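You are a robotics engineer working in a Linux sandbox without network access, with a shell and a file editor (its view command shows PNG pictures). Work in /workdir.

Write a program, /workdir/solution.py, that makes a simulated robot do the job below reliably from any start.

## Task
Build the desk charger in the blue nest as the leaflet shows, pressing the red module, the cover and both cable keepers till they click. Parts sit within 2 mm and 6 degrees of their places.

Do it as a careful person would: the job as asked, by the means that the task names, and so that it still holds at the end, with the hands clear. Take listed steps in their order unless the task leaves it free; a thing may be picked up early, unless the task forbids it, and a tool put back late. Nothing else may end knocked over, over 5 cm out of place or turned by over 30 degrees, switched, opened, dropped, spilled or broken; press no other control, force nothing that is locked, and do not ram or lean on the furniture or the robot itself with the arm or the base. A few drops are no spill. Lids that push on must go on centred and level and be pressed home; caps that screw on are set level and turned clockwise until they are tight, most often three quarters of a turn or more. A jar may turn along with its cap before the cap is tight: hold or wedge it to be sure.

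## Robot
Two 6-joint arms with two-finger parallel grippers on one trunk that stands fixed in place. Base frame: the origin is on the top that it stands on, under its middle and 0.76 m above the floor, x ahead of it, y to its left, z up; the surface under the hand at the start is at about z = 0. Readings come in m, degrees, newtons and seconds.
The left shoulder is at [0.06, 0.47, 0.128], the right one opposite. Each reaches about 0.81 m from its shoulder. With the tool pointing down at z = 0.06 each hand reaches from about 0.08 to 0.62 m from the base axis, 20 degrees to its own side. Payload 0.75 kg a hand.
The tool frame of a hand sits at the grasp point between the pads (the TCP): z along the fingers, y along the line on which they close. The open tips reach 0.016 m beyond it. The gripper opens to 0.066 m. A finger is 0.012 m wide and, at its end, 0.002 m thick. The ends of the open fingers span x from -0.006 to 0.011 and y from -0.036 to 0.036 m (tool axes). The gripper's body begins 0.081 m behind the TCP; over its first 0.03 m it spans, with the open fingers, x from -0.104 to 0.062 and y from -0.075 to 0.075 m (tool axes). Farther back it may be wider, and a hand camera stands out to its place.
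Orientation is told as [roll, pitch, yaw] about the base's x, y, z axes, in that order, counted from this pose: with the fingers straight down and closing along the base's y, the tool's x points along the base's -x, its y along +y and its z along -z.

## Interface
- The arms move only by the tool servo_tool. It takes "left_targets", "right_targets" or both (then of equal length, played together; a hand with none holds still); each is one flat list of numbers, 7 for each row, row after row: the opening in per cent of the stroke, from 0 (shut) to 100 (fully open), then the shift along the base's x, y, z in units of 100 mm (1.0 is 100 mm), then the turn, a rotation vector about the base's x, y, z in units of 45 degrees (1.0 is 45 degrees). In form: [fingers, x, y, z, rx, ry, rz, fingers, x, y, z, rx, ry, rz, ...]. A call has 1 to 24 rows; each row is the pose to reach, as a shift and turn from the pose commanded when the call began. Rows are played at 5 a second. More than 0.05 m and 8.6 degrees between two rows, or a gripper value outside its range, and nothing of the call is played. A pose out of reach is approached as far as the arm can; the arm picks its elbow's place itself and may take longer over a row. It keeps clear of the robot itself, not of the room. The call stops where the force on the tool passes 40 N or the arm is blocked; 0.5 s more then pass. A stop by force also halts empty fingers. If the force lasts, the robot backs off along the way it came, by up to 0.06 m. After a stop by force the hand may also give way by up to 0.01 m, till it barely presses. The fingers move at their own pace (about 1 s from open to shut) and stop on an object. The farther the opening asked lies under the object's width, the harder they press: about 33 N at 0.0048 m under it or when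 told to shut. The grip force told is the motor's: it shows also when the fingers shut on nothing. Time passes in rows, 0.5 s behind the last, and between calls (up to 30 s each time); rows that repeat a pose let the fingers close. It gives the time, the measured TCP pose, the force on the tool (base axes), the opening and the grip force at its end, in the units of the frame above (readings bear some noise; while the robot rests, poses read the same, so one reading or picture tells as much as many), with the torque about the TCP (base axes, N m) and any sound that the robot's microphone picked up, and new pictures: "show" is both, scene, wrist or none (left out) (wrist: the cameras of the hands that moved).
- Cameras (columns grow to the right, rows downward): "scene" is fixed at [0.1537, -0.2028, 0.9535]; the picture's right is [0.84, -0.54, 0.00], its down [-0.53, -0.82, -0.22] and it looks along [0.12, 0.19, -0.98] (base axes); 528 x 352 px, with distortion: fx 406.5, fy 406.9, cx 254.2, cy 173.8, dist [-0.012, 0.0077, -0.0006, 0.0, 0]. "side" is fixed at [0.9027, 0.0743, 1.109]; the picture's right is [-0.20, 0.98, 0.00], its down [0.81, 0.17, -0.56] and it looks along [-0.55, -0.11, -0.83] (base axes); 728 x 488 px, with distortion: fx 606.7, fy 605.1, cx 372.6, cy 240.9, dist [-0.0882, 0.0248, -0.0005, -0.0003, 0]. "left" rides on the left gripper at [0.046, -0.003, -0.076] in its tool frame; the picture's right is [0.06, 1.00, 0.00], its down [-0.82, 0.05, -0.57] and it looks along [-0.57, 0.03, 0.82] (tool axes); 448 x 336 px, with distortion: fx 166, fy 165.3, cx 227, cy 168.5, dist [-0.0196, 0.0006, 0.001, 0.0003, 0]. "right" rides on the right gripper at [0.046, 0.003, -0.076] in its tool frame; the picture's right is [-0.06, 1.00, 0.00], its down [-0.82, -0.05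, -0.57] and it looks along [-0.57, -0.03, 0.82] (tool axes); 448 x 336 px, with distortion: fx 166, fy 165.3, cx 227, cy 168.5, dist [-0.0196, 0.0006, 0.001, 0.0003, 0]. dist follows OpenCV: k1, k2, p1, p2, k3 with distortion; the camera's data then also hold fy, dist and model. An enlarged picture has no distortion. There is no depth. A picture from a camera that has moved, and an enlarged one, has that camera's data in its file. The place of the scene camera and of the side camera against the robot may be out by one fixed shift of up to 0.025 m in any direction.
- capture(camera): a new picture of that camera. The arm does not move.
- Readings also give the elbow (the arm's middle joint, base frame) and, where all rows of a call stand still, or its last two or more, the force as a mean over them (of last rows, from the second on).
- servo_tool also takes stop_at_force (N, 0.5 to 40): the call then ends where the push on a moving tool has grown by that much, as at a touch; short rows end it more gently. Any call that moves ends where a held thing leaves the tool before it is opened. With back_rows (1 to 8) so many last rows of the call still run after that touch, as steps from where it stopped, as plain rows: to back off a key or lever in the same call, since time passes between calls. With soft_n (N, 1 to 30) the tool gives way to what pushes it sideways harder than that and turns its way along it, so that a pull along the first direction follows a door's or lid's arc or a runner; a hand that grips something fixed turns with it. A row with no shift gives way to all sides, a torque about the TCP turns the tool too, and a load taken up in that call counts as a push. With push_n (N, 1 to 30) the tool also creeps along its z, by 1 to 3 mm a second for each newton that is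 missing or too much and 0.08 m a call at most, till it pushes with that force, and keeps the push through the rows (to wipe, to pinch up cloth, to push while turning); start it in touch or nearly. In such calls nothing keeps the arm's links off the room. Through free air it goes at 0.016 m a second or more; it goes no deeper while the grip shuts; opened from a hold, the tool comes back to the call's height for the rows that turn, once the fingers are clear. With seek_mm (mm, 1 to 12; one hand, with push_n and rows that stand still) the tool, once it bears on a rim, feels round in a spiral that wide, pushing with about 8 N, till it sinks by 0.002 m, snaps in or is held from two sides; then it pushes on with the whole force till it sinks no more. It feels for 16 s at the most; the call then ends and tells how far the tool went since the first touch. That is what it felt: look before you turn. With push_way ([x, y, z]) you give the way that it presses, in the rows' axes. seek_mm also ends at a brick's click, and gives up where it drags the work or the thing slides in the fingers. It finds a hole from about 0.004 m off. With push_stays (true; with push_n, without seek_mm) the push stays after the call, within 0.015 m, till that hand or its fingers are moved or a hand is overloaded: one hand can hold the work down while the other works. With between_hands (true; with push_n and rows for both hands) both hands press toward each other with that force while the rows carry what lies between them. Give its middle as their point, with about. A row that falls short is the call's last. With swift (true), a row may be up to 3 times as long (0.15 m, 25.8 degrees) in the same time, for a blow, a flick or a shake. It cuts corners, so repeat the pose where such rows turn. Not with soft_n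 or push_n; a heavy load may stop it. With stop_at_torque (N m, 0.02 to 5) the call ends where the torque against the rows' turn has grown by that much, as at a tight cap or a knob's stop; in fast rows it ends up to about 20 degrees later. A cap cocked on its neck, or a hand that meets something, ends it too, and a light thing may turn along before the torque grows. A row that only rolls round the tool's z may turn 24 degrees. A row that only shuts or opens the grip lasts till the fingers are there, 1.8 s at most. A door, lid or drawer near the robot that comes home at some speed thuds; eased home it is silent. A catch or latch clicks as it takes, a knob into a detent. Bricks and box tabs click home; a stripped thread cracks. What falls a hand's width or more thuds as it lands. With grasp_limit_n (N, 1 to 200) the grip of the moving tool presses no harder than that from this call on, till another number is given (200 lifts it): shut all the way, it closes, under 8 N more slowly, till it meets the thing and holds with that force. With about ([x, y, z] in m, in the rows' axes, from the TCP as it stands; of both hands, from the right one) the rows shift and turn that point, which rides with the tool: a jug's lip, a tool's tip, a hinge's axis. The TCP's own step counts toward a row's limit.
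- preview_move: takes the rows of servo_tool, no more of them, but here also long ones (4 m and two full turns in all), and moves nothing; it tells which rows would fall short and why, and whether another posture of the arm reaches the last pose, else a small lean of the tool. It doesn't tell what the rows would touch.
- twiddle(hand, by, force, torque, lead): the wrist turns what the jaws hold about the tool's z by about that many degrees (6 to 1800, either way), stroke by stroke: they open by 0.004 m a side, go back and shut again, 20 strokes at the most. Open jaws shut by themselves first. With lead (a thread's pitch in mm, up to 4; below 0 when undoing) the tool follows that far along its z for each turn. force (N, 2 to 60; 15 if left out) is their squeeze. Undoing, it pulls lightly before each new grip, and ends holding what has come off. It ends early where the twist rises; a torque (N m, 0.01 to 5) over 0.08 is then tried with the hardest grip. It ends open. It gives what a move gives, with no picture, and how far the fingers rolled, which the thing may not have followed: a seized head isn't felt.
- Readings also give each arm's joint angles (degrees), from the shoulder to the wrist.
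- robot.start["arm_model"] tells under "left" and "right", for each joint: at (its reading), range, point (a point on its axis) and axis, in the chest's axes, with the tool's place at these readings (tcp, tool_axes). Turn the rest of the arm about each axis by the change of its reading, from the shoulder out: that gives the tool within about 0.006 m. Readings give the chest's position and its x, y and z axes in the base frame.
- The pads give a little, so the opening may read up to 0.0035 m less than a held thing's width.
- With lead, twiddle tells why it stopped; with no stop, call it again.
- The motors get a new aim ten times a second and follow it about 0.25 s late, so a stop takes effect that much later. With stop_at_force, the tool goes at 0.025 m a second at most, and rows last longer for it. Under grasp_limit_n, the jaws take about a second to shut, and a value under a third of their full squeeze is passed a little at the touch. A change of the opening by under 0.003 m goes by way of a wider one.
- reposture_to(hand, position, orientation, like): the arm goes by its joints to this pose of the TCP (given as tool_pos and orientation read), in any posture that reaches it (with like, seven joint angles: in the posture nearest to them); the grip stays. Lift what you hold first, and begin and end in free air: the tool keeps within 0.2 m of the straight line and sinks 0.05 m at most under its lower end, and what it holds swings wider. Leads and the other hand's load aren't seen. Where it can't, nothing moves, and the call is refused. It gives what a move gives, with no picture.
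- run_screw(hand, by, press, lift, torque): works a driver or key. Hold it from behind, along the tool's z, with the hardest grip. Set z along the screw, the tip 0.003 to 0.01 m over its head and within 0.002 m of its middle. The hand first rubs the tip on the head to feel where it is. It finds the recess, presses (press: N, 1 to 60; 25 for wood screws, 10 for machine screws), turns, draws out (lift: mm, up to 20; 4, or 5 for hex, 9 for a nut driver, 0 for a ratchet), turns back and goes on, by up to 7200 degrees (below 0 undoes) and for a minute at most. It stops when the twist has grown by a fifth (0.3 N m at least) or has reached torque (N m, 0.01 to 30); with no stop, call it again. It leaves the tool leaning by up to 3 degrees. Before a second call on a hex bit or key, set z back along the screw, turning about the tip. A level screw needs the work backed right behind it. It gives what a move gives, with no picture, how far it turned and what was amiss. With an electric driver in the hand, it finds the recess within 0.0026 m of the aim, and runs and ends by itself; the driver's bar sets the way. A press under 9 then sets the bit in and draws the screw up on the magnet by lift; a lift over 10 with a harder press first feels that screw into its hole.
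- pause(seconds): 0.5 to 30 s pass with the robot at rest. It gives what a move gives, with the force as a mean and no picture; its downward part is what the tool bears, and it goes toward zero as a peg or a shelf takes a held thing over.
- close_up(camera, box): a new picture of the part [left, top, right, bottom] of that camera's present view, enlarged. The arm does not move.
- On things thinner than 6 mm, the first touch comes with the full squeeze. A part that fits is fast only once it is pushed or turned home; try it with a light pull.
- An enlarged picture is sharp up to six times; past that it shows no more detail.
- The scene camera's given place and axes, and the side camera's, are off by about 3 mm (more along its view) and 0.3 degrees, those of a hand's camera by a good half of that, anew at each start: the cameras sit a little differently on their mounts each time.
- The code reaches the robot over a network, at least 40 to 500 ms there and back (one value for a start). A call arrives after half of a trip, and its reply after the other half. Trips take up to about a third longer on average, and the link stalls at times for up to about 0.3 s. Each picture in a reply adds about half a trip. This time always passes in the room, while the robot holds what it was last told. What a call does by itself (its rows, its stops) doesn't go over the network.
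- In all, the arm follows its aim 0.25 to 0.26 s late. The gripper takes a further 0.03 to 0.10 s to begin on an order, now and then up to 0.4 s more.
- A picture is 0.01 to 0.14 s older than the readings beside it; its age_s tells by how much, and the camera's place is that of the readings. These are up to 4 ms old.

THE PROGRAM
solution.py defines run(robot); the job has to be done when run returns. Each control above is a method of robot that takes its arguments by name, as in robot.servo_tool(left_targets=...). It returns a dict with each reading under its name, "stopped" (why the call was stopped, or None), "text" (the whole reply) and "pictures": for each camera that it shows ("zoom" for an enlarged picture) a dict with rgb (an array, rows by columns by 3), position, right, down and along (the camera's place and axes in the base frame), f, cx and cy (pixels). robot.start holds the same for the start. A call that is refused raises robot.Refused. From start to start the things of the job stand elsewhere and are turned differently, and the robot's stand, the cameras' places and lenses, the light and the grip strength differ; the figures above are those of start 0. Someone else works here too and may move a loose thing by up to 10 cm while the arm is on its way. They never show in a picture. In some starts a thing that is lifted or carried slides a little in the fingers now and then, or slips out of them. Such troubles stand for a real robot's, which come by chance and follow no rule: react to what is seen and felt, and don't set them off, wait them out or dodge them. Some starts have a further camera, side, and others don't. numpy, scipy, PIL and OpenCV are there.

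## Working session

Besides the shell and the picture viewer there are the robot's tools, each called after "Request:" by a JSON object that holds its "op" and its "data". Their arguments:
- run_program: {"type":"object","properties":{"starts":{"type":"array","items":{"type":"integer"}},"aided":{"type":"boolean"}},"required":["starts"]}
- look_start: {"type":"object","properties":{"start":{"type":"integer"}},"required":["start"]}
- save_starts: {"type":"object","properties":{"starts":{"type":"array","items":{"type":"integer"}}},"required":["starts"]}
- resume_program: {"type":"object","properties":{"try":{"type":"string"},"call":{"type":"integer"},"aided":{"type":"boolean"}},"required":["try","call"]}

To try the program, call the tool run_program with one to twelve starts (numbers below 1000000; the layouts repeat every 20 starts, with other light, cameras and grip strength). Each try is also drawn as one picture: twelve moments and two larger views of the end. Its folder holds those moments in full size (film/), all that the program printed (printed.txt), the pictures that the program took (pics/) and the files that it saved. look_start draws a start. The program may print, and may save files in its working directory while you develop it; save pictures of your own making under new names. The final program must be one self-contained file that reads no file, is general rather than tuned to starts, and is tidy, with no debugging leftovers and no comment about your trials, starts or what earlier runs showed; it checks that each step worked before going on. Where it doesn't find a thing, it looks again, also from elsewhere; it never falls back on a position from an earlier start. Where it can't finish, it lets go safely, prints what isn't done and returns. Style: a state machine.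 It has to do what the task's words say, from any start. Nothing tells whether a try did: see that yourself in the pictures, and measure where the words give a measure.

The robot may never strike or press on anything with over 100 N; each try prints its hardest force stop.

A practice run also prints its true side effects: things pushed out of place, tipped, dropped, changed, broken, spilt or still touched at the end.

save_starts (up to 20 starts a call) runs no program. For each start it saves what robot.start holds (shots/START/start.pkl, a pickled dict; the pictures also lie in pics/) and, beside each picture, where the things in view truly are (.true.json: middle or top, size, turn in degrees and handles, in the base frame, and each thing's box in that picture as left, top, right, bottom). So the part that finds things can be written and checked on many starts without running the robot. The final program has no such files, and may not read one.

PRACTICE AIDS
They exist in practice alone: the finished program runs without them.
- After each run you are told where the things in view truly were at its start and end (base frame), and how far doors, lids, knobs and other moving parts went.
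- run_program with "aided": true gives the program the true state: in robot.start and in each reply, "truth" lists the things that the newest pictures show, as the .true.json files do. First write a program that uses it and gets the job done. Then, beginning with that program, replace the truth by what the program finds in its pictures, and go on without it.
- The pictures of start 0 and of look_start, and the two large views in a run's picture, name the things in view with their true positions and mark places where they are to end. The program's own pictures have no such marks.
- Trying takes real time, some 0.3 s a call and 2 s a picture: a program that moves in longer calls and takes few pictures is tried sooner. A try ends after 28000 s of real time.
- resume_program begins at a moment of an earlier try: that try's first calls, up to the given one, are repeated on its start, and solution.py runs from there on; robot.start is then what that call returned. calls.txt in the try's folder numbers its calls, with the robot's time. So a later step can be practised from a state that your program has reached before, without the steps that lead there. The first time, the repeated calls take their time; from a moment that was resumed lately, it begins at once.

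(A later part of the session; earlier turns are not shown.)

View /tmp/m.png

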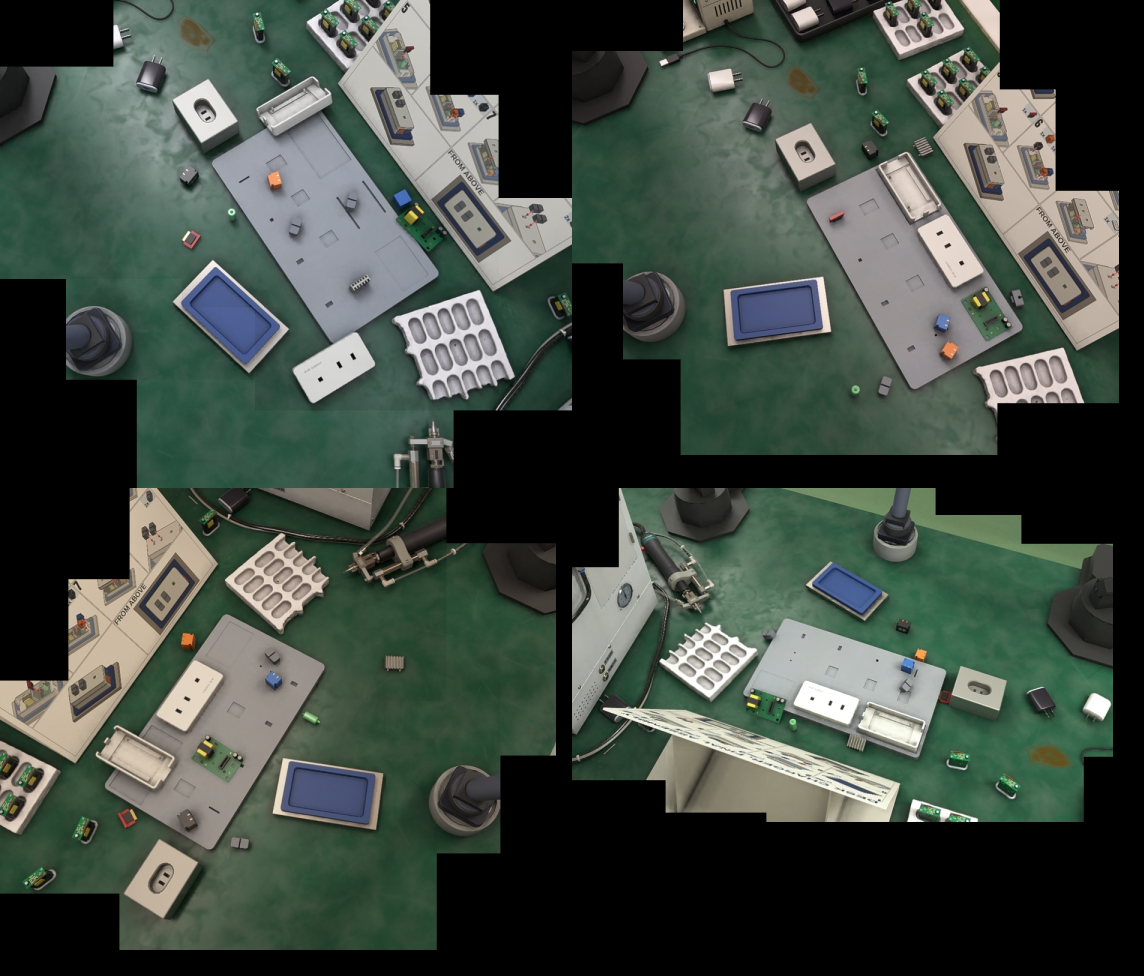

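```bash
cd /workdir; ls; wc -l src/*.py dev/*.py; cat src/a_geom.py src/b_model.py
```

```text
dev
pics
runs
shots
solution.py
src
start0
   100 src/a_geom.py
   187 src/b_model.py
   142 src/c_parts.py
   228 src/d_fit.py
   107 src/e_find.py
   188 src/f_arm.py
   157 src/g_belief.py
   251 src/h_plan.py
   216 src/j_bench.py
   239 src/k_job.py
    78 dev/base0.py
    45 dev/cad.py
    68 dev/cad2.py
    45 dev/cad_bak1.py
    38 dev/cal.py
    13 dev/data7.py
     9 dev/e1.py
    76 dev/e2.py
    36 dev/e3.py
    38 dev/e4.py
    25 dev/e5.py
    38 dev/e6.py
    29 dev/e7.py
   160 dev/harness.py
    48 dev/lab.py
    11 dev/mk.py
    13 dev/mont.py
     8 dev/pano7.py
    33 dev/t3.py
     8 dev/t6.py
     5 dev/t7.py
    29 dev/t_fit.py
    20 dev/t_plan.py
    12 dev/t_rec.py
    68 dev/tune.py
    93 dev/tune2.py
    45 dev/x1.py
    55 dev/x2.py
  2961 total
"""Builds the desk charger in the blue nest.

Lengths are in mm and angles in degrees unless said otherwise; a pose is a 4x4 matrix.
"""
import collections
import functools
import itertools

import cv2
import numpy as np
from scipy.spatial import ConvexHull
from scipy.spatial.transform import Rotation

cv2.setNumThreads(1)

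# ---------------------------------------------------------------- poses

X, Y, Z = np.eye(3)
DOWN = np.diag([-1.0, 1.0, -1.0])


def unit(v):
    return v / (np.linalg.norm(v, axis=-1, keepdims=True) + 1e-12)


def rot(vector):
    return cv2.Rodrigues(np.radians(np.array(vector, float)))[0]


def rotvec(R):
    return Rotation.from_matrix(R).as_rotvec(degrees=True)


def angle(R):
    return float(np.degrees(np.arccos(np.clip((np.trace(R[:3, :3]) - 1) / 2, -1, 1))))


def spin(axis, degrees):
    """The rotations about one axis by an array of angles."""
    cross = np.cross(axis, -np.eye(3))
    a = np.radians(degrees)[..., None, None]
    return np.eye(3) + np.sin(a) * cross + (1 - np.cos(a)) * (cross @ cross)


def pose(R=np.eye(3), p=(0, 0, 0)):
    T = np.zeros(max(np.shape(R)[:-2], np.shape(p)[:-1], key=len) + (4, 4))
    T[..., :3, :3], T[..., :3, 3], T[..., 3, 3] = R, p, 1
    return T


def shift(x, y, z):
    return pose(p=(x, y, z))


def turn(axis, degrees):
    return pose(rot(np.asarray(axis, float) * degrees))


def inv(T):
    return pose(T[:3, :3].T, -T[:3, :3].T @ T[:3, 3])


def apply(T, points):
    return np.asarray(points, float) @ T[:3, :3].T + T[:3, 3]


def nudged(T, step):
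    """T shifted by step[:3] and turned about its origin by step[3:], in the outer frame's axes."""
    return pose(rot(step[3:]) @ T[:3, :3], T[:3, 3] + step[:3])


def gap(A, B):
    """The step that nudges B onto A."""
    return np.r_[A[:3, 3] - B[:3, 3], rotvec(A[:3, :3] @ B[:3, :3].T)]


def lever(arm):
    """Turns a step about one point into the same motion told about a point that far from it."""
    M = np.eye(6)
    M[:3, 3:] = np.radians(np.cross(np.eye(3), arm).T)
    return M


def both(R):
    return np.kron(np.eye(2), R[:3, :3])


def aligning(a, b):
    """The least rotation that takes direction a to direction b."""
    axis = np.cross(a, b)
    size = np.linalg.norm(axis)
    return rot((axis / size if size > 1e-9 else unit(np.cross(a, X + 2 * Y))) * np.degrees(np.arctan2(size, a @ b)))


def yaw_of(T):
    return float(np.degrees(np.arctan2(T[1, 0], T[0, 0])))


def tilt_of(T):
    return float(np.degrees(np.arccos(np.clip(T[2, 2], -1, 1))))


# ---------------------------------------------------------------- solid models

class Solid:
    """A convex body. Without a colour it is a cut; with paint it only colours what is there."""

    def __init__(self, points, colour, fillet=0.0, paint=False):
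        self.points, self.colour, self.fillet, self.paint = np.array(points, float), colour, fillet, paint

    def prepare(self):
        hull = ConvexHull(self.points)
        _, first, face = np.unique(np.round(hull.equations, 3) + 0.0, axis=0, return_index=True, return_inverse=True)
        self.planes, face = hull.equations[first], face.ravel()
        self.low, self.high = self.points.min(0), self.points.max(0)
        self.triangles = [(corners, face[i]) for i, corners in enumerate(hull.simplices)]
        self.edges = [(*np.delete(corners, k), face[i], face[j])
                      for i, corners in enumerate(hull.simplices)
                      for k, j in enumerate(hull.neighbors[i]) if face[i] < face[j]]

    def holds(self, points):
        near = np.flatnonzero(((points >= self.low - 1e-6) & (points <= self.high + 1e-6)).all(1))
        return near[(points[near] @ self.planes[:, :3].T + self.planes[:, 3] <= 1e-6).all(1)]


def outline(u, v, radius=0.0, steps=4):
    """The corners of a rectangle with rounded corners; a number for u or v is a half width."""
    (u0, u1), (v0, v1) = [(-s, s) if np.isscalar(s) else sorted(s) for s in (u, v)]
    if not radius:
        return np.array([(u1, v1), (u0, v1), (u0, v0), (u1, v0)])
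    centres = [(u1 - radius, v1 - radius), (u0 + radius, v1 - radius), (u0 + radius, v0 + radius), (u1 - radius, v0 + radius)]
    return np.array([np.add(c, radius * np.array([np.cos(a), np.sin(a)]))
                     for k, c in enumerate(centres) for a in np.pi / 2 * (k + np.linspace(0, 1, steps + 1))])


def circle(u, v, radius, steps=20):
    a = np.linspace(0, 2 * np.pi, steps, endpoint=False)
    return np.c_[u + radius * np.cos(a), v + radius * np.sin(a)]


def loft(layers, colour, axis=2, **options):
    """The solid through (outline, height) layers stacked along an axis."""
    return Solid(np.vstack([np.insert(shape, axis, height, axis=1) for shape, height in layers]), colour, **options)


def box(x, y, z, colour, radius=0.0, **options):
    return loft([(outline(x, y, radius), h) for h in ((-z, z) if np.isscalar(z) else z)], colour, **options)


def lathe(x, y, profile, colour, steps=20, **options):
    return loft([(circle(x, y, r, steps), h) for r, h in profile], colour, **options)


class Model:
    """Solids laid over one another in order, with samples of the edges and faces that result."""

    RING = np.radians(np.arange(2.5, 360, 5))

    def __init__(self, solids, spacing, cell):
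        self.solids, self.cell = solids, cell
        for solid in solids:
            solid.prepare()
        self.colours = sorted({s.colour for s in solids if s.colour})
        corners = np.vstack([s.points for s in solids if s.colour and not s.paint])
        self.hull = corners[ConvexHull(corners).vertices]
        self.low, self.high = corners.min(0), corners.max(0)
        self.size = float(np.linalg.norm(self.high - self.low))
        self.middle = (self.low + self.high) / 2
        self.sample_edges(spacing)
        self.sample_faces(spacing * 1.5)
        self.fill_grid()

    def material(self, points):
        """The index of each point's colour, or -1 in the air."""
        found = np.full(len(points), -1, np.int8)
        for solid in self.solids:
            inside = solid.holds(points)
            if solid.paint:
                inside = inside[found[inside] >= 0]
            found[inside] = self.colours.index(solid.colour) if solid.colour else -1
        return found

    def sample_edges(self, spacing):
        rows = []
        for s, solid in enumerate(self.solids):
            for a, b, f, g in solid.edges:
                length = np.linalg.norm(solid.points[a] - solid.points[b])
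                count = max(1, round(length / spacing))
                if length > 0.15:
                    rows += [(*(solid.points[a] * (1 - t) + solid.points[b] * t), *(solid.points[b] - solid.points[a]) / length,
                              *solid.planes[f, :3], *solid.planes[g, :3], length / count, solid.fillet, s, a, b, t)
                             for t in (np.arange(count) + 0.5) / count]
        rows = np.array(rows)
        point, along, u = rows[:, 0:3], rows[:, 3:6], rows[:, 6:9]
        v = np.cross(along, u)

        def around(a):
            return np.cos(a)[..., None] * u[:, None] + np.sin(a)[..., None] * v[:, None]

        ring = self.material((point[:, None] + 0.12 * around(self.RING[None])).reshape(-1, 3)).reshape(len(rows), -1)
        air = ring < 0
        begins, ends = air & ~np.roll(air, 1, 1), air & ~np.roll(air, -1, 1)
        first, last, each = begins.argmax(1), ends.argmax(1), np.arange(len(rows))
        sides = np.c_[ring[each, first - 1], ring[each, (last + 1) % len(self.RING)]]
        bend = air.sum(1) * 5 - 180
        normals = around(np.c_[self.RING[first] + np.radians(87.5), self.RING[last] - np.radians(87.5)])
        crease = (np.abs(bend) > 33) | (sides[:, 0] != sides[:, 1])
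        keep = (begins.sum(1) == 1) & (crease | (bend > 7))
        _, once = np.unique(np.round(point[keep] / 0.1), axis=0, return_index=True)
        keep = np.flatnonzero(keep)[np.sort(once)]
        self.point, self.along, self.normals = point[keep], along[keep], normals[keep]
        self.crease, self.convex, self.sides = crease[keep], bend[keep] > 7, sides[keep]
        self.length = rows[keep, 12]
        self.fillet = rows[keep, 13] * (bend[keep] > 33)
        self.origin = rows[keep, 14:]

    def sample_faces(self, spacing):
        points, normals, faces = [], [], []
        for s, solid in enumerate(self.solids):
            for corners, face in solid.triangles if not solid.paint else ():
                a, b, c = solid.points[corners]
                k = np.arange(int(np.linalg.norm(np.cross(b - a, c - a)) / 2 / spacing ** 2 + 0.7))
                uv = (0.5 + np.outer(k + 1, (0.7548776662, 0.5698402910))) % 1
                uv[uv.sum(1) > 1] = 1 - uv[uv.sum(1) > 1]
                points.append(a + uv @ [b - a, c - a])
                normals.append(np.tile(solid.planes[face, :3] * (1 if solid.colour else -1), (len(k), 1)))
                faces.append(np.full(len(k), s * 1000 + face))
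        points, normals, faces = np.vstack(points), np.vstack(normals), np.concatenate(faces)
        inner = self.material(points - 0.05 * normals)
        keep = (inner >= 0) & (self.material(points + 0.05 * normals) < 0)
        self.skin, self.skin_normal, self.skin_colour = points[keep], normals[keep], inner[keep]

    def fill_grid(self):
        shape = np.ceil((self.high - self.low) / self.cell).astype(int) + 2
        self.corner = self.low - self.cell
        self.grid = np.zeros(shape, bool)
        for solid in self.solids:
            if solid.paint:
                continue
            low = np.clip(((solid.low - self.corner) / self.cell).astype(int), 0, shape - 1)
            high = np.clip(((solid.high - self.corner) / self.cell).astype(int) + 1, 1, shape)
            cells = np.stack(np.mgrid[low[0]:high[0], low[1]:high[1], low[2]:high[2]], -1).reshape(-1, 3)
            for chunk in np.array_split(cells, len(cells) // 50000 + 1):
                self.grid[tuple(chunk[solid.holds(self.corner + (chunk + 0.5) * self.cell)].T)] = bool(solid.colour)

    def filled(self, points):
        cells = ((points - self.corner) / self.cell).astype(np.int32)
        np.clip(cells, 0, np.array(self.grid.shape) - 1, out=cells)
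        return self.grid[cells[..., 0], cells[..., 1], cells[..., 2]]

    def hides(self, points, eye):
        """Whether the model lies between each point and the eye, both in the model's frame."""
        ray = unit(eye - points) + 1e-9
        a, b = (self.low - points) / ray, (self.high - points) / ray
        enter = np.maximum(np.minimum(a, b).max(1), 1.5 * self.cell)
        leave = np.minimum(np.maximum(a, b).min(1), np.linalg.norm(eye - points, axis=1))
        hit = np.zeros(len(points), bool)
        through = np.flatnonzero(leave > enter)
        if len(through):
            span = (leave - enter)[through]
            steps = np.linspace(0, 1, int(np.clip(span.max() / (2 * self.cell), 4, 60)), dtype=np.float32)
            reach = (enter[through, None] + span[:, None] * steps).astype(np.float32)
            path = points[through, None].astype(np.float32) + reach[..., None] * ray[through, None].astype(np.float32)
            hit[through] = self.filled(path).any(1)
        return hit

    def edges_seen(self, eye):
        """The indices of the edge samples that show from the eye, their places, which are outlines,
        the way out of the model at each, and the colours that show beside them."""
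        ray = unit(eye - self.point)
        facing = np.einsum('nkj,nj->nk', self.normals, ray)
        rim = self.convex & ((facing > 0).sum(1) == 1)
        seen = np.flatnonzero(rim | (self.crease & (facing > 0).all(1)))
        normals, ray, rim = self.normals[seen], ray[seen], rim[seen]
        middle = unit(normals.sum(1))
        grazing = unit(np.cross(self.along[seen], ray))
        grazing *= np.sign((grazing * middle).sum(1))[:, None]
        outward = np.where(rim[:, None], grazing, middle)
        depth = 1 / np.maximum((middle * normals[:, 0]).sum(1), 0.3)
        points = self.point[seen] + self.fillet[seen, None] * (outward - middle * depth[:, None])
        clear = ~self.hides(self.point[seen] + self.cell * outward, eye)
        colours = np.where(facing[seen] > 0, self.sides[seen], self.sides[seen, ::-1])
        return seen[clear], points[clear], rim[clear], outward[clear], colours[clear]

    def faces_seen(self, eye):
        seen = np.flatnonzero((self.skin_normal * unit(eye - self.skin)).sum(1) > 0.2)
        return seen[~self.hides(self.skin[seen] + self.cell * self.skin_normal[seen], eye)]
```

```bash
cd /workdir; cat src/c_parts.py src/d_fit.py
```

```text
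# ---------------------------------------------------------------- the things of the job

SIDES = (-1, 1)
NEST_FLOOR, TRAY_TOP = 16.0, 12.0


def nest_solids():
    pocket = outline(56.6, 29.5, 4.9)
    return [box(80, 45, (0, 12.3), 'steel', fillet=0.4), box(68.45, 39.35, (12.3, 21), 'navy', 4.1, fillet=0.4),
            loft([(pocket, NEST_FLOOR), (pocket, 21)], None), loft([(pocket, 17.6), (outline(58.2, 31.2, 4.9), 21)], None)]


def tray_solids():
    return [box(175, 100, (0, TRAY_TOP), 'steel', 8, fillet=0.5)]


def housing_solids():
    solids = [box(56, 29, (0, 20), 'white', 4.65, fillet=0.5), box(53.1, 26.1, (6.3, 20), None, 2.3),
              box(39.3, 26.1, (3.2, 6.3), None), box((-56, -53.1), 11.05, (6.3, 20), None)]
    for s in SIDES:
        solids += [box((53.1, 56), (4.55 * s, 21.55 * s), (6.3, 20), None), box(34.85, (15.85 * s, 22.25 * s), (3.2, 6.3), 'white')]
    return solids + [lathe(31.1 * s, -18, [(1.95, 6.3), (1.95, 10.9), (0.55, 14.8)], 'white', 12) for s in SIDES]


def board_solids():
    holes = [(-31, -18, 2.4), (31, -18, 2.4), (27, 4, 2.4), (-1, -10, 1.45), (-1, 10, 1.45)]
    chips = [(-16, 18, 3, 1.5, 'black'), (21, -12, 2, 2, 'black'), (-18, -18, 2.5, 2, 'black'),
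             (12, 18, 0.85, 1.5, 'gold'), (29, -9, 0.8, 1.5, 'gold'), (-10, -18, 0.8, 1.5, 'gold')]
    solids = [box(36, 23, (0, 1.6), 'green', 2.1)]
    solids += [box((x - a, x + a), (y - a, y + a), (0, 1.6), None) for x, y, a in holes]
    solids += [box((x - a, x + a), (y - b, y + b), (1.6, 2.2), colour) for x, y, a, b, colour in chips]
    solids += [box((-28.9, -13.1), (5.4 * s, 10.9 * s), (1.6, 20.85), 'yellow', fillet=1) for s in SIDES]
    solids += [box((-31.85, -10.15), 5.4, (1.6, 21.25), 'black'), box((9.5, 16.5), 11.95, (1.6, 6.55), 'black'),
               box((11.62, 14.38), 9.55, (1.6, 6.55), None)]
    for x in (-31, 22, 31):
        solids += [lathe(x, 18, [(3.3, 1.6), (3.3, 12.5)], 'black', 16, fillet=0.5),
                   lathe(x, 18, [(2.9, 12.2), (2.9, 12.5)], 'metal', 16, paint=True)]
    return solids


def guide_solids():
    return [lathe(0, 0, [(6, 3.9), (6, 26)], 'mint', 24, fillet=0.4), lathe(0, 0, [(0.65, 0), (1.85, 2.7), (1.85, 3.9)], 'mint', 12),
            lathe(0, 0, [(2.5, 26), (2.5, 27.6), (0.85, 32)], 'mint', 12)]


def cooler_solids():
    fins = [box((1.35 * s, 5 * s), (y - 0.73, y + 0.73), (4, 26), 'metal') for s in SIDES for y in np.linspace(-14.27, 14.27, 7)]
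    return [box(1.35, 15, (4, 26), 'metal')] + fins + [lathe(0, 10 * s, [(0.2, 0), (1, 2.3), (1, 4)], 'metal', 10) for s in SIDES]


def module_solids():
    return [box(2.95, 13, (18.1, 22), 'red', fillet=0.4), box(0.8, 13, (4.5, 18.1), 'red'), box(0.8, 9.1, (0, 4.5), 'gold')] + [
        box((0.8 * s, 2.7 * s), 8, (4.7, 16.8), 'black') for s in SIDES]


def block_solids(colour, half):
    return [box((-9.05, 3.92), half, (0, 21), colour, fillet=0.3), box((3.92, 7.7), half - 2.37, (0, 21), colour),
            box((7.7, 9.05), half, (0, 21), colour, fillet=0.3)] + [
        box((-8.2, -4.47), (3.17 * s, 4.95 * s), (20.7, 21), 'gold', paint=True) for s in SIDES]


def cover_solids():
    solids = [box(56, 29, (0, 18), 'white', 4.9, fillet=0.6), box(53.6, 26.6, (0, 16), None, 2.7),
              box((-56, -53.6), 10.9, (0, 11), None), box((23.7, 30.4), (0.65, 7.35), (16, 18), None)]
    solids += [box((53.6, 56), (4.6 * s, 21.4 * s), (0, 11), None) for s in SIDES]
    return solids + [box((x - 2.7, x + 2.7), 5.25, (16, 18), None) for x in (-32, -8)]


def keeper_solids():
    return [box(7, 13, (2.95, 16), 'grey', 3.05, fillet=0.3), box(2.25, 4.9, (0, 2.95), 'grey', fillet=0.4),
            box(7, 0.96, (12, 16), None), loft([(circle(0, 12, 2.5, 14), x) for x in (-7, 7)], None, axis=0)]


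def finger_solids(s):
    return [loft([(outline((-2.2, 7.9), (0.1 * s, 1.7 * s)), 16), (outline((-21.3, 17.9), (5.4 * s, 24.7 * s)), -36)], 'black')]


class Kind:
    """What is known about one sort of thing, in its own frame; z is up when it is fitted.

    rests: its axes that may point up when it lies loose.
    stands: those on which it may be put down on the way.
    turns: how many times it looks the same in a full turn about z.
    faces: for each axis along which the fingers may close, the width and the flat
        patches (u0, u1, v0, v1) in the two other axes.
    anchors: the points that the fingers may aim at.
    """

    def __init__(self, solids, spacing, cell, rests=(Z,), stands=(Z,), turns=1, faces=None, anchors=(), squeeze=15):
        self.solids, self.spacing, self.cell = solids, spacing, cell
        self.rests, self.stands, self.faces, self.anchors, self.squeeze = rests, stands, faces, anchors, squeeze
        self.twins = np.array([turn(Z, 360 * k / turns) for k in range(turns)])

    def model(self):
        return Model(self.solids, self.spacing, self.cell)

    def resting(self, R, place, floor):
        """The pose that has this rotation, its middle over the place and its lowest point on the floor."""
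        middle = R @ self.model.middle
        return pose(R, (place[0] - middle[0], place[1] - middle[1], floor - (self.model.hull @ R[2]).min()))


def block_kind(colour, half):
    sides = (Z, X, -X, Y, -Y, -Z)
    return Kind(block_solids(colour, half), 1.0, 0.4, sides, sides, anchors=[(0, 0, 10.5)],
                faces={0: (18.1, [(-half, half, 0, 21)]), 1: (2 * half, [(-9, 4, 0, 21), (7.7, 9, 0, 21)]), 2: (21, [(-9, 9, -half, half)])})


NEST = Kind(nest_solids(), 2.5, 0.7, turns=2)
TRAY = Kind(tray_solids(), 3.0, 2.0, turns=2)
FINGERS = {s: Kind(finger_solids(s), 1.2, 0.7) for s in SIDES}
HOUSING = Kind(housing_solids(), 2.0, 0.6, faces={1: (58, [(-50, 50, 0, 20)])}, anchors=[(0, 0, 10)])
BOARD = Kind(board_solids(), 1.5, 0.5, faces={1: (21.8, [(-28.5, -13.5, 2, 20.5)])}, anchors=[(-20, 0, 11)], squeeze=20)
GUIDE = Kind(guide_solids(), 1.0, 0.4, (Z, X), (X,), 24, {1: (12, [(-4, 4, 4, 26)])}, [(0, 0, 17)])
COOLER = Kind(cooler_solids(), 1.2, 0.3, (X, Z, Y, -Z), (X, Y, -Z), 2,
              {0: (10, [(-15, 15, 4, 26)]), 1: (30, [(-5, 5, 4, 26)])}, [(0, 0, 17)])
MODULE = Kind(module_solids(), 1.0, 0.3, (X, Z, -Z), (X,), 2,
              {1: (26, [(-3, 3, 18, 22), (-1, 1, 4.5, 18)])}, [(0, 0, 15), (0, 0, 18)])
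INLET, ORANGE_PORT, BLUE_PORT = block_kind('black', 13), block_kind('orange', 10.5), block_kind('blue', 10.5)
COVER = Kind(cover_solids(), 2.0, 0.6, faces={1: (58, [(-50, 50, 6.2, 18)])}, anchors=[(0, 0, 11)])
KEEPER = Kind(keeper_solids(), 1.0, 0.4, (Z, X, Y, -Z), (Z, X, Y, -Z), 2,
              {0: (14, [(-10, 10, 3, 16)]), 1: (26, [(-4.5, 4.5, 3, 16)])}, [(0, 0, 9.5)])

# The leaflet's steps. seat is the part's pose in its base, sink how far it goes down after it
# first meets the base, and press the spots, in its own frame, that are pushed till it clicks.
Step = collections.namedtuple('Step', 'name kind base seat sink press', defaults=[()])
STEPS = [
    Step('lower housing', HOUSING, 'nest', shift(0, 0, NEST_FLOOR), 4.6),
    Step('main board', BOARD, 'lower housing', shift(0, 0, 6.7), 8.3),
    Step('light guide', GUIDE, 'main board', shift(27, 4, -2.3), 3.9),
    Step('cooling block', COOLER, 'main board', shift(-1, 0, -2.4), 4),
    Step('red module', MODULE, 'main board', shift(13, 0, 2), 4.5, [(0, 0, 22)]),
    Step('mains inlet', INLET, 'lower housing', shift(-48.6, 0, 6.8) @ turn(Z, 180), 13.2),
    Step('orange port block', ORANGE_PORT, 'lower housing', shift(48.6, -13.1, 6.8), 13.2),
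    Step('blue port block', BLUE_PORT, 'lower housing', shift(48.6, 13.1, 6.8), 13.2),
    Step('top cover', COVER, 'lower housing', shift(0, 0, 17.8), 2.6, [(5, 0, 18)]),
    Step('first cable keeper', KEEPER, 'top cover', shift(-8, 0, 15.05), 2.95, [(0, 0, 16)]),
    Step('second cable keeper', KEEPER, 'top cover', shift(-32, 0, 15.05), 2.95, [(0, 0, 16)]),
]


# ---------------------------------------------------------------- pictures and pose fitting

def camera_pose(picture):
    u, _, vt = np.linalg.svd(np.c_[picture['right'], picture['down'], picture['along']])
    return pose(u @ vt, np.array(picture['position']) * 1000)


class View:
    """An undistorted picture, the pose of its camera, and the things that may stand in the way."""

    def __init__(self, picture, camera, blockers=()):
        self.rgb = cv2.GaussianBlur(picture['rgb'].astype(np.float32), (0, 0), 0.8)
        self.f, self.centre = picture['f'], np.array([picture['cx'], picture['cy']])
        self.shape = np.array(self.rgb.shape[1::-1])
        self.camera, self.blockers, self.colours = camera, list(blockers), {}
        self.dx = cv2.Scharr(self.rgb, cv2.CV_32F, 1, 0, scale=1 / 32)
        self.dy = cv2.Scharr(self.rgb, cv2.CV_32F, 0, 1, scale=1 / 32)

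    def suits(self, colour):
        """For each pixel, whether it could have this colour: 0 to 1."""
        if colour not in self.colours:
            self.colours[colour] = likeness(self.rgb, colour, 2.0)
        return self.colours[colour]

    def project(self, points):
        local = apply(inv(self.camera), points)
        depth = np.maximum(local[..., 2:], 1.0)
        return local[..., :2] / depth * self.f + self.centre, depth[..., 0]

    def ray(self, pixels):
        pixels = np.asarray(pixels, float)
        return unit(np.insert((pixels - self.centre) / self.f, 2, 1.0, axis=-1) @ self.camera[:3, :3].T)

    def on_level(self, pixels, height):
        ray = self.ray(pixels)
        return self.camera[:3, 3] + ray * ((height - self.camera[2, 3]) / np.minimum(ray[..., 2:], -0.05))

    def inside(self, pixels, margin=3):
        return ((pixels > margin) & (pixels < self.shape - 1 - margin)).all(-1)

    def free(self, points):
        """Which points lie in the picture and behind none of the blockers."""
        free = self.inside(self.project(points)[0])
        for model, T in self.blockers:
            back = inv(T)
            free[free] = ~model.hides(apply(back, points[free]), apply(back, self.camera[:3, 3]))
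        return free

    def sample(self, image, pixels):
        flat = pixels.reshape(-1, pixels.shape[-2], 2).astype(np.float32)
        values = cv2.remap(image, flat, None, cv2.INTER_LINEAR, borderMode=cv2.BORDER_REPLICATE)
        return values.reshape(*pixels.shape[:-1], -1)


class Contour:
    """The edges of a model that show in one view."""

    def __init__(self, view, model, T, most=500):
        self.view, self.model = view, model
        index, points, rim, outward, colours = model.edges_seen(apply(inv(T), view.camera[:3, 3]))
        keep = np.flatnonzero(view.free(apply(T, points + 0.5 * outward)))
        self.share, self.thinning = len(keep) / max(len(points), 1), max(len(keep) / most, 1)
        keep = keep[np.linspace(0, len(keep) - 1, min(most, len(keep))).astype(int)]
        self.index, self.points, self.rim, self.outward = index[keep], points[keep], rim[keep], outward[keep]
        self.colours = colours[keep]

    def lay(self, T):
        """Projects the edges; slope tells how far each one moves across itself for a step of the pose."""
        view, world = self.view, apply(T, self.points)
        self.pixels, depth = view.project(world)
        along = view.project(world + 0.1 * self.model.along[self.index] @ T[:3, :3].T)[0] - self.pixels
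        self.scale = view.f / depth
        self.weight = np.minimum(np.linalg.norm(along, axis=1) * 10 / self.scale, 1) * self.model.length[self.index]
        self.length = self.weight.sum() * self.thinning
        self.weight /= max(self.weight.mean(), 1e-9)
        self.across = unit(along) @ [[0, 1], [-1, 0]]
        out = view.project(world + 0.1 * self.outward @ T[:3, :3].T)[0] - self.pixels
        self.across *= np.where((out * self.across).sum(1) < 0, -1, 1)[:, None]
        local = np.c_[self.across, -(self.across * (self.pixels - view.centre)).sum(1) / view.f] * self.scale[:, None]
        push = local @ view.camera[:3, :3].T
        self.slope = np.c_[push, np.radians(np.cross(world - T[:3, 3], push))]

    def search(self, reach):
        """Finds the picture's edges on short lines across the model's."""
        steps = np.arange(-reach, reach + 1.0)
        lines = self.pixels[:, None] + self.across[:, None] * steps[:, None]
        dx, dy = self.view.sample(self.view.dx, lines), self.view.sample(self.view.dy, lines)
        a, b = self.across[:, None, :1].astype(np.float32), self.across[:, None, 1:].astype(np.float32)
        across, along = ((dx * a + dy * b) ** 2).sum(2), ((dy * a - dx * b) ** 2).sum(2)
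        size = np.sqrt(across)
        low, mid, high = size[:, :-2], size[:, 1:-1], size[:, 2:]
        peak = (mid > low) & (mid >= high)
        self.offset = steps[1:-1] + peak * 0.5 * (high - low) / np.maximum(2 * mid - low - high, 1e-6)
        sharp = (across / (across + along + 1e-6))[:, 1:-1] ** 6
        self.strength = peak * sharp * mid ** 2 / (mid ** 2 + 3.5 ** 2) * (0.15 + 0.85 * self.coloured(lines))
        self.pull = self.strength * np.sqrt(np.minimum(mid, 40) / 10 + 0.2)

    def coloured(self, lines):
        """Whether an edge at each step of the lines would have the model's colours beside it."""
        suit = np.zeros(lines.shape[:2], np.float32)
        for k in np.unique(self.colours):
            mine = (self.colours == k).any(1)
            suit[mine] = np.maximum(suit[mine], self.view.sample(self.view.suits(self.model.colours[k]), lines[mine])[..., 0])
        nearby = cv2.dilate(np.pad(suit, ((0, 0), (1, 1)), mode='edge'), np.ones((1, 3)))
        inner, outer = nearby[:, :-4], nearby[:, 4:]
        return np.where(self.rim[:, None], inner, np.minimum(inner, outer))

    def residual(self, moved, width):
        miss = self.offset - moved[:, None]
        vote = self.pull * np.exp(-0.5 * (miss / width) ** 2)
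        total = vote.sum(1)
        return (vote * miss).sum(1) / (total + 1e-9), self.weight * total / (total + 0.25)

    def support(self, width=1.2):
        return (self.strength * np.exp(-0.5 * (self.offset / width) ** 2)).max(1)


def fit(model, T, views, widths=(5, 3, 1.6, 1.0), prior=None, most=500):
    """Moves a pose till the model's edges lie on the pictures'.

    widths: how far off, in pixels, an edge may be in each round.
    prior: a pose and the 6x6 information that holds the result near it.
    Returns the pose, the share of edges found, and the information in the pictures.
    """
    info, contours = np.zeros((6, 6)), []
    for width in widths:
        contours = [c for c in (Contour(view, model, T, most) for view in views) if len(c.index) > 5]
        if not contours:
            return T, 0.0, info
        for c in contours:
            c.lay(T)
            c.search(int(3 * width) + 2)
        step = np.zeros(6)
        for _ in range(5):
            info, force = np.zeros((6, 6)), np.zeros(6)
            for c in contours:
                miss, weight = c.residual(c.slope @ step, width)
                weight = weight * min(1.0, 60 / len(miss)) / (0.5 * width) ** 2
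                info += (c.slope.T * weight) @ c.slope
                force += c.slope.T @ (weight * miss)
            stiffness = info + 0.02 * np.eye(6)
            if prior is not None:
                stiffness, force = stiffness + prior[1], force + prior[1] @ (gap(prior[0], T) - step)
            step += np.linalg.solve(stiffness, force)
        T = nudged(T, step)
    for c in contours:
        c.lay(T)
        c.search(4)
    found = sum(c.support() @ c.weight for c in contours) / sum(c.weight.sum() for c in contours)
    return T, float(found), info


def anneal(model, T, view, doubt):
    """Tries many poses that the covariance allows, ever closer round the best, and returns the best."""
    contour, dice = Contour(view, model, T, 220), np.random.default_rng(0)
    if len(contour.index) <= 5:
        return T
    contour.lay(T)
    root = np.linalg.cholesky(doubt)
    slope = (contour.slope @ root).astype(np.float32)
    blur = np.linalg.norm(slope, axis=1).max()
    reach = int(min(3 * blur, 80)) + 4
    contour.search(reach)
    starts = np.arange(len(slope)) * (2 * reach - 1) + reach - 0.5
    draws = 1.2 * dice.standard_normal((2000, 6), np.float32)
    for scatter in (0.5, 0.35, 0.24, 0.16, 0.1, 0.06, 0.04):
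        width = max(0.3 * scatter * blur, 1.0)
        table = cv2.GaussianBlur(contour.strength.astype(np.float32), (0, 1), width) * 2.5 * width
        table = (np.minimum(table, 1) - 0.5 * cv2.blur(np.minimum(table, 1), (int(8 * width), 1))).ravel()
        moved = np.clip(draws @ slope.T, 1 - reach, reach - 1)
        score = table[(moved + starts).astype(np.int32)] @ contour.weight / len(slope) - 0.002 * (draws ** 2).sum(1)
        best = draws[np.argsort(-score)[:int(10 + 120 * scatter)]]
        draws = np.vstack([best, best[dice.integers(len(best), size=900)] + scatter * dice.standard_normal((900, 6), np.float32)])
    return nudged(T, root @ best[0])


class Matcher:
    """Slides a model's edges over a shrunken picture."""

    BINS = 12

    def __init__(self, view, zoom, slack=1.0):
        self.view, self.zoom = view, min(zoom, 1.0)
        small = cv2.resize(view.rgb, None, fx=self.zoom, fy=self.zoom, interpolation=cv2.INTER_AREA)
        small = cv2.GaussianBlur(small, (0, 0), 0.6)
        dx, dy = cv2.Scharr(small, cv2.CV_32F, 1, 0, scale=1 / 32), cv2.Scharr(small, cv2.CV_32F, 0, 1, scale=1 / 32)
        xx, xy, yy = (dx * dx).sum(2), (dx * dy).sum(2), (dy * dy).sum(2)
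        size = np.sqrt(xx + yy)
        size *= size > 0.6 * cv2.dilate(size, np.ones((3, 3)))
        strength, heading = size ** 2 / (size ** 2 + 6.0 ** 2), np.arctan2(2 * xy, xx - yy)
        self.pad = max(small.shape[:2]) // 2
        self.maps = []
        for k in range(self.BINS):
            match = strength * (0.5 + 0.5 * np.cos(heading - 2 * np.pi * k / self.BINS)) ** 8
            match = cv2.GaussianBlur(cv2.dilate(match, np.ones((3, 3))), (0, 0), 0.8 * slack)
            match -= 0.6 * cv2.blur(match, (15, 15))
            self.maps.append(cv2.copyMakeBorder(match, *[self.pad] * 4, cv2.BORDER_CONSTANT, value=0.1))

    def scores(self, model, T, reach):
        """The score for each shift of up to reach pixels, and the first shift of that table."""
        view = self.view
        index, points, *_ = model.edges_seen(apply(inv(T), view.camera[:3, 3]))
        world = apply(T, points)
        pixels = view.project(world)[0]
        along = view.project(world + model.along[index] @ T[:3, :3].T * model.length[index, None])[0] - pixels
        run = np.cumsum(np.linalg.norm(along, axis=1))
        pick = np.searchsorted(run, (np.arange(90) + 0.5) / 90 * run[-1])
        bins = np.round((np.arctan2(along[pick, 1], along[pick, 0]) / np.pi + 0.5) * self.BINS).astype(int) % self.BINS
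        spots = np.round((pixels[pick] + 0.5) * self.zoom - 0.5).astype(int) + self.pad
        reach = int(reach * self.zoom)
        first = np.maximum(-reach, -spots.min(0))
        count = np.minimum(reach + 1, np.array(self.maps[0].shape[::-1]) - spots.max(0)) - first
        if (count < 1).any():
            return np.zeros((1, 1)), np.zeros(2)
        total = np.zeros(count[::-1], np.float32)
        for k, (u, v) in zip(bins, spots + first):
            total += self.maps[k][v:v + count[1], u:u + count[0]]
        return total / len(pick), first

    def best(self, model, T, reach):
        """The best score, and the pose moved there on its level."""
        table, first = self.scores(model, T, reach)
        v, u = np.unravel_index(table.argmax(), table.shape)
        middle = apply(T, model.middle)
        moved = self.view.on_level(self.view.project(middle)[0] + (first + (u, v)) / self.zoom, middle[2])
        return float(table[v, u]), shift(*(moved - middle)) @ T
```

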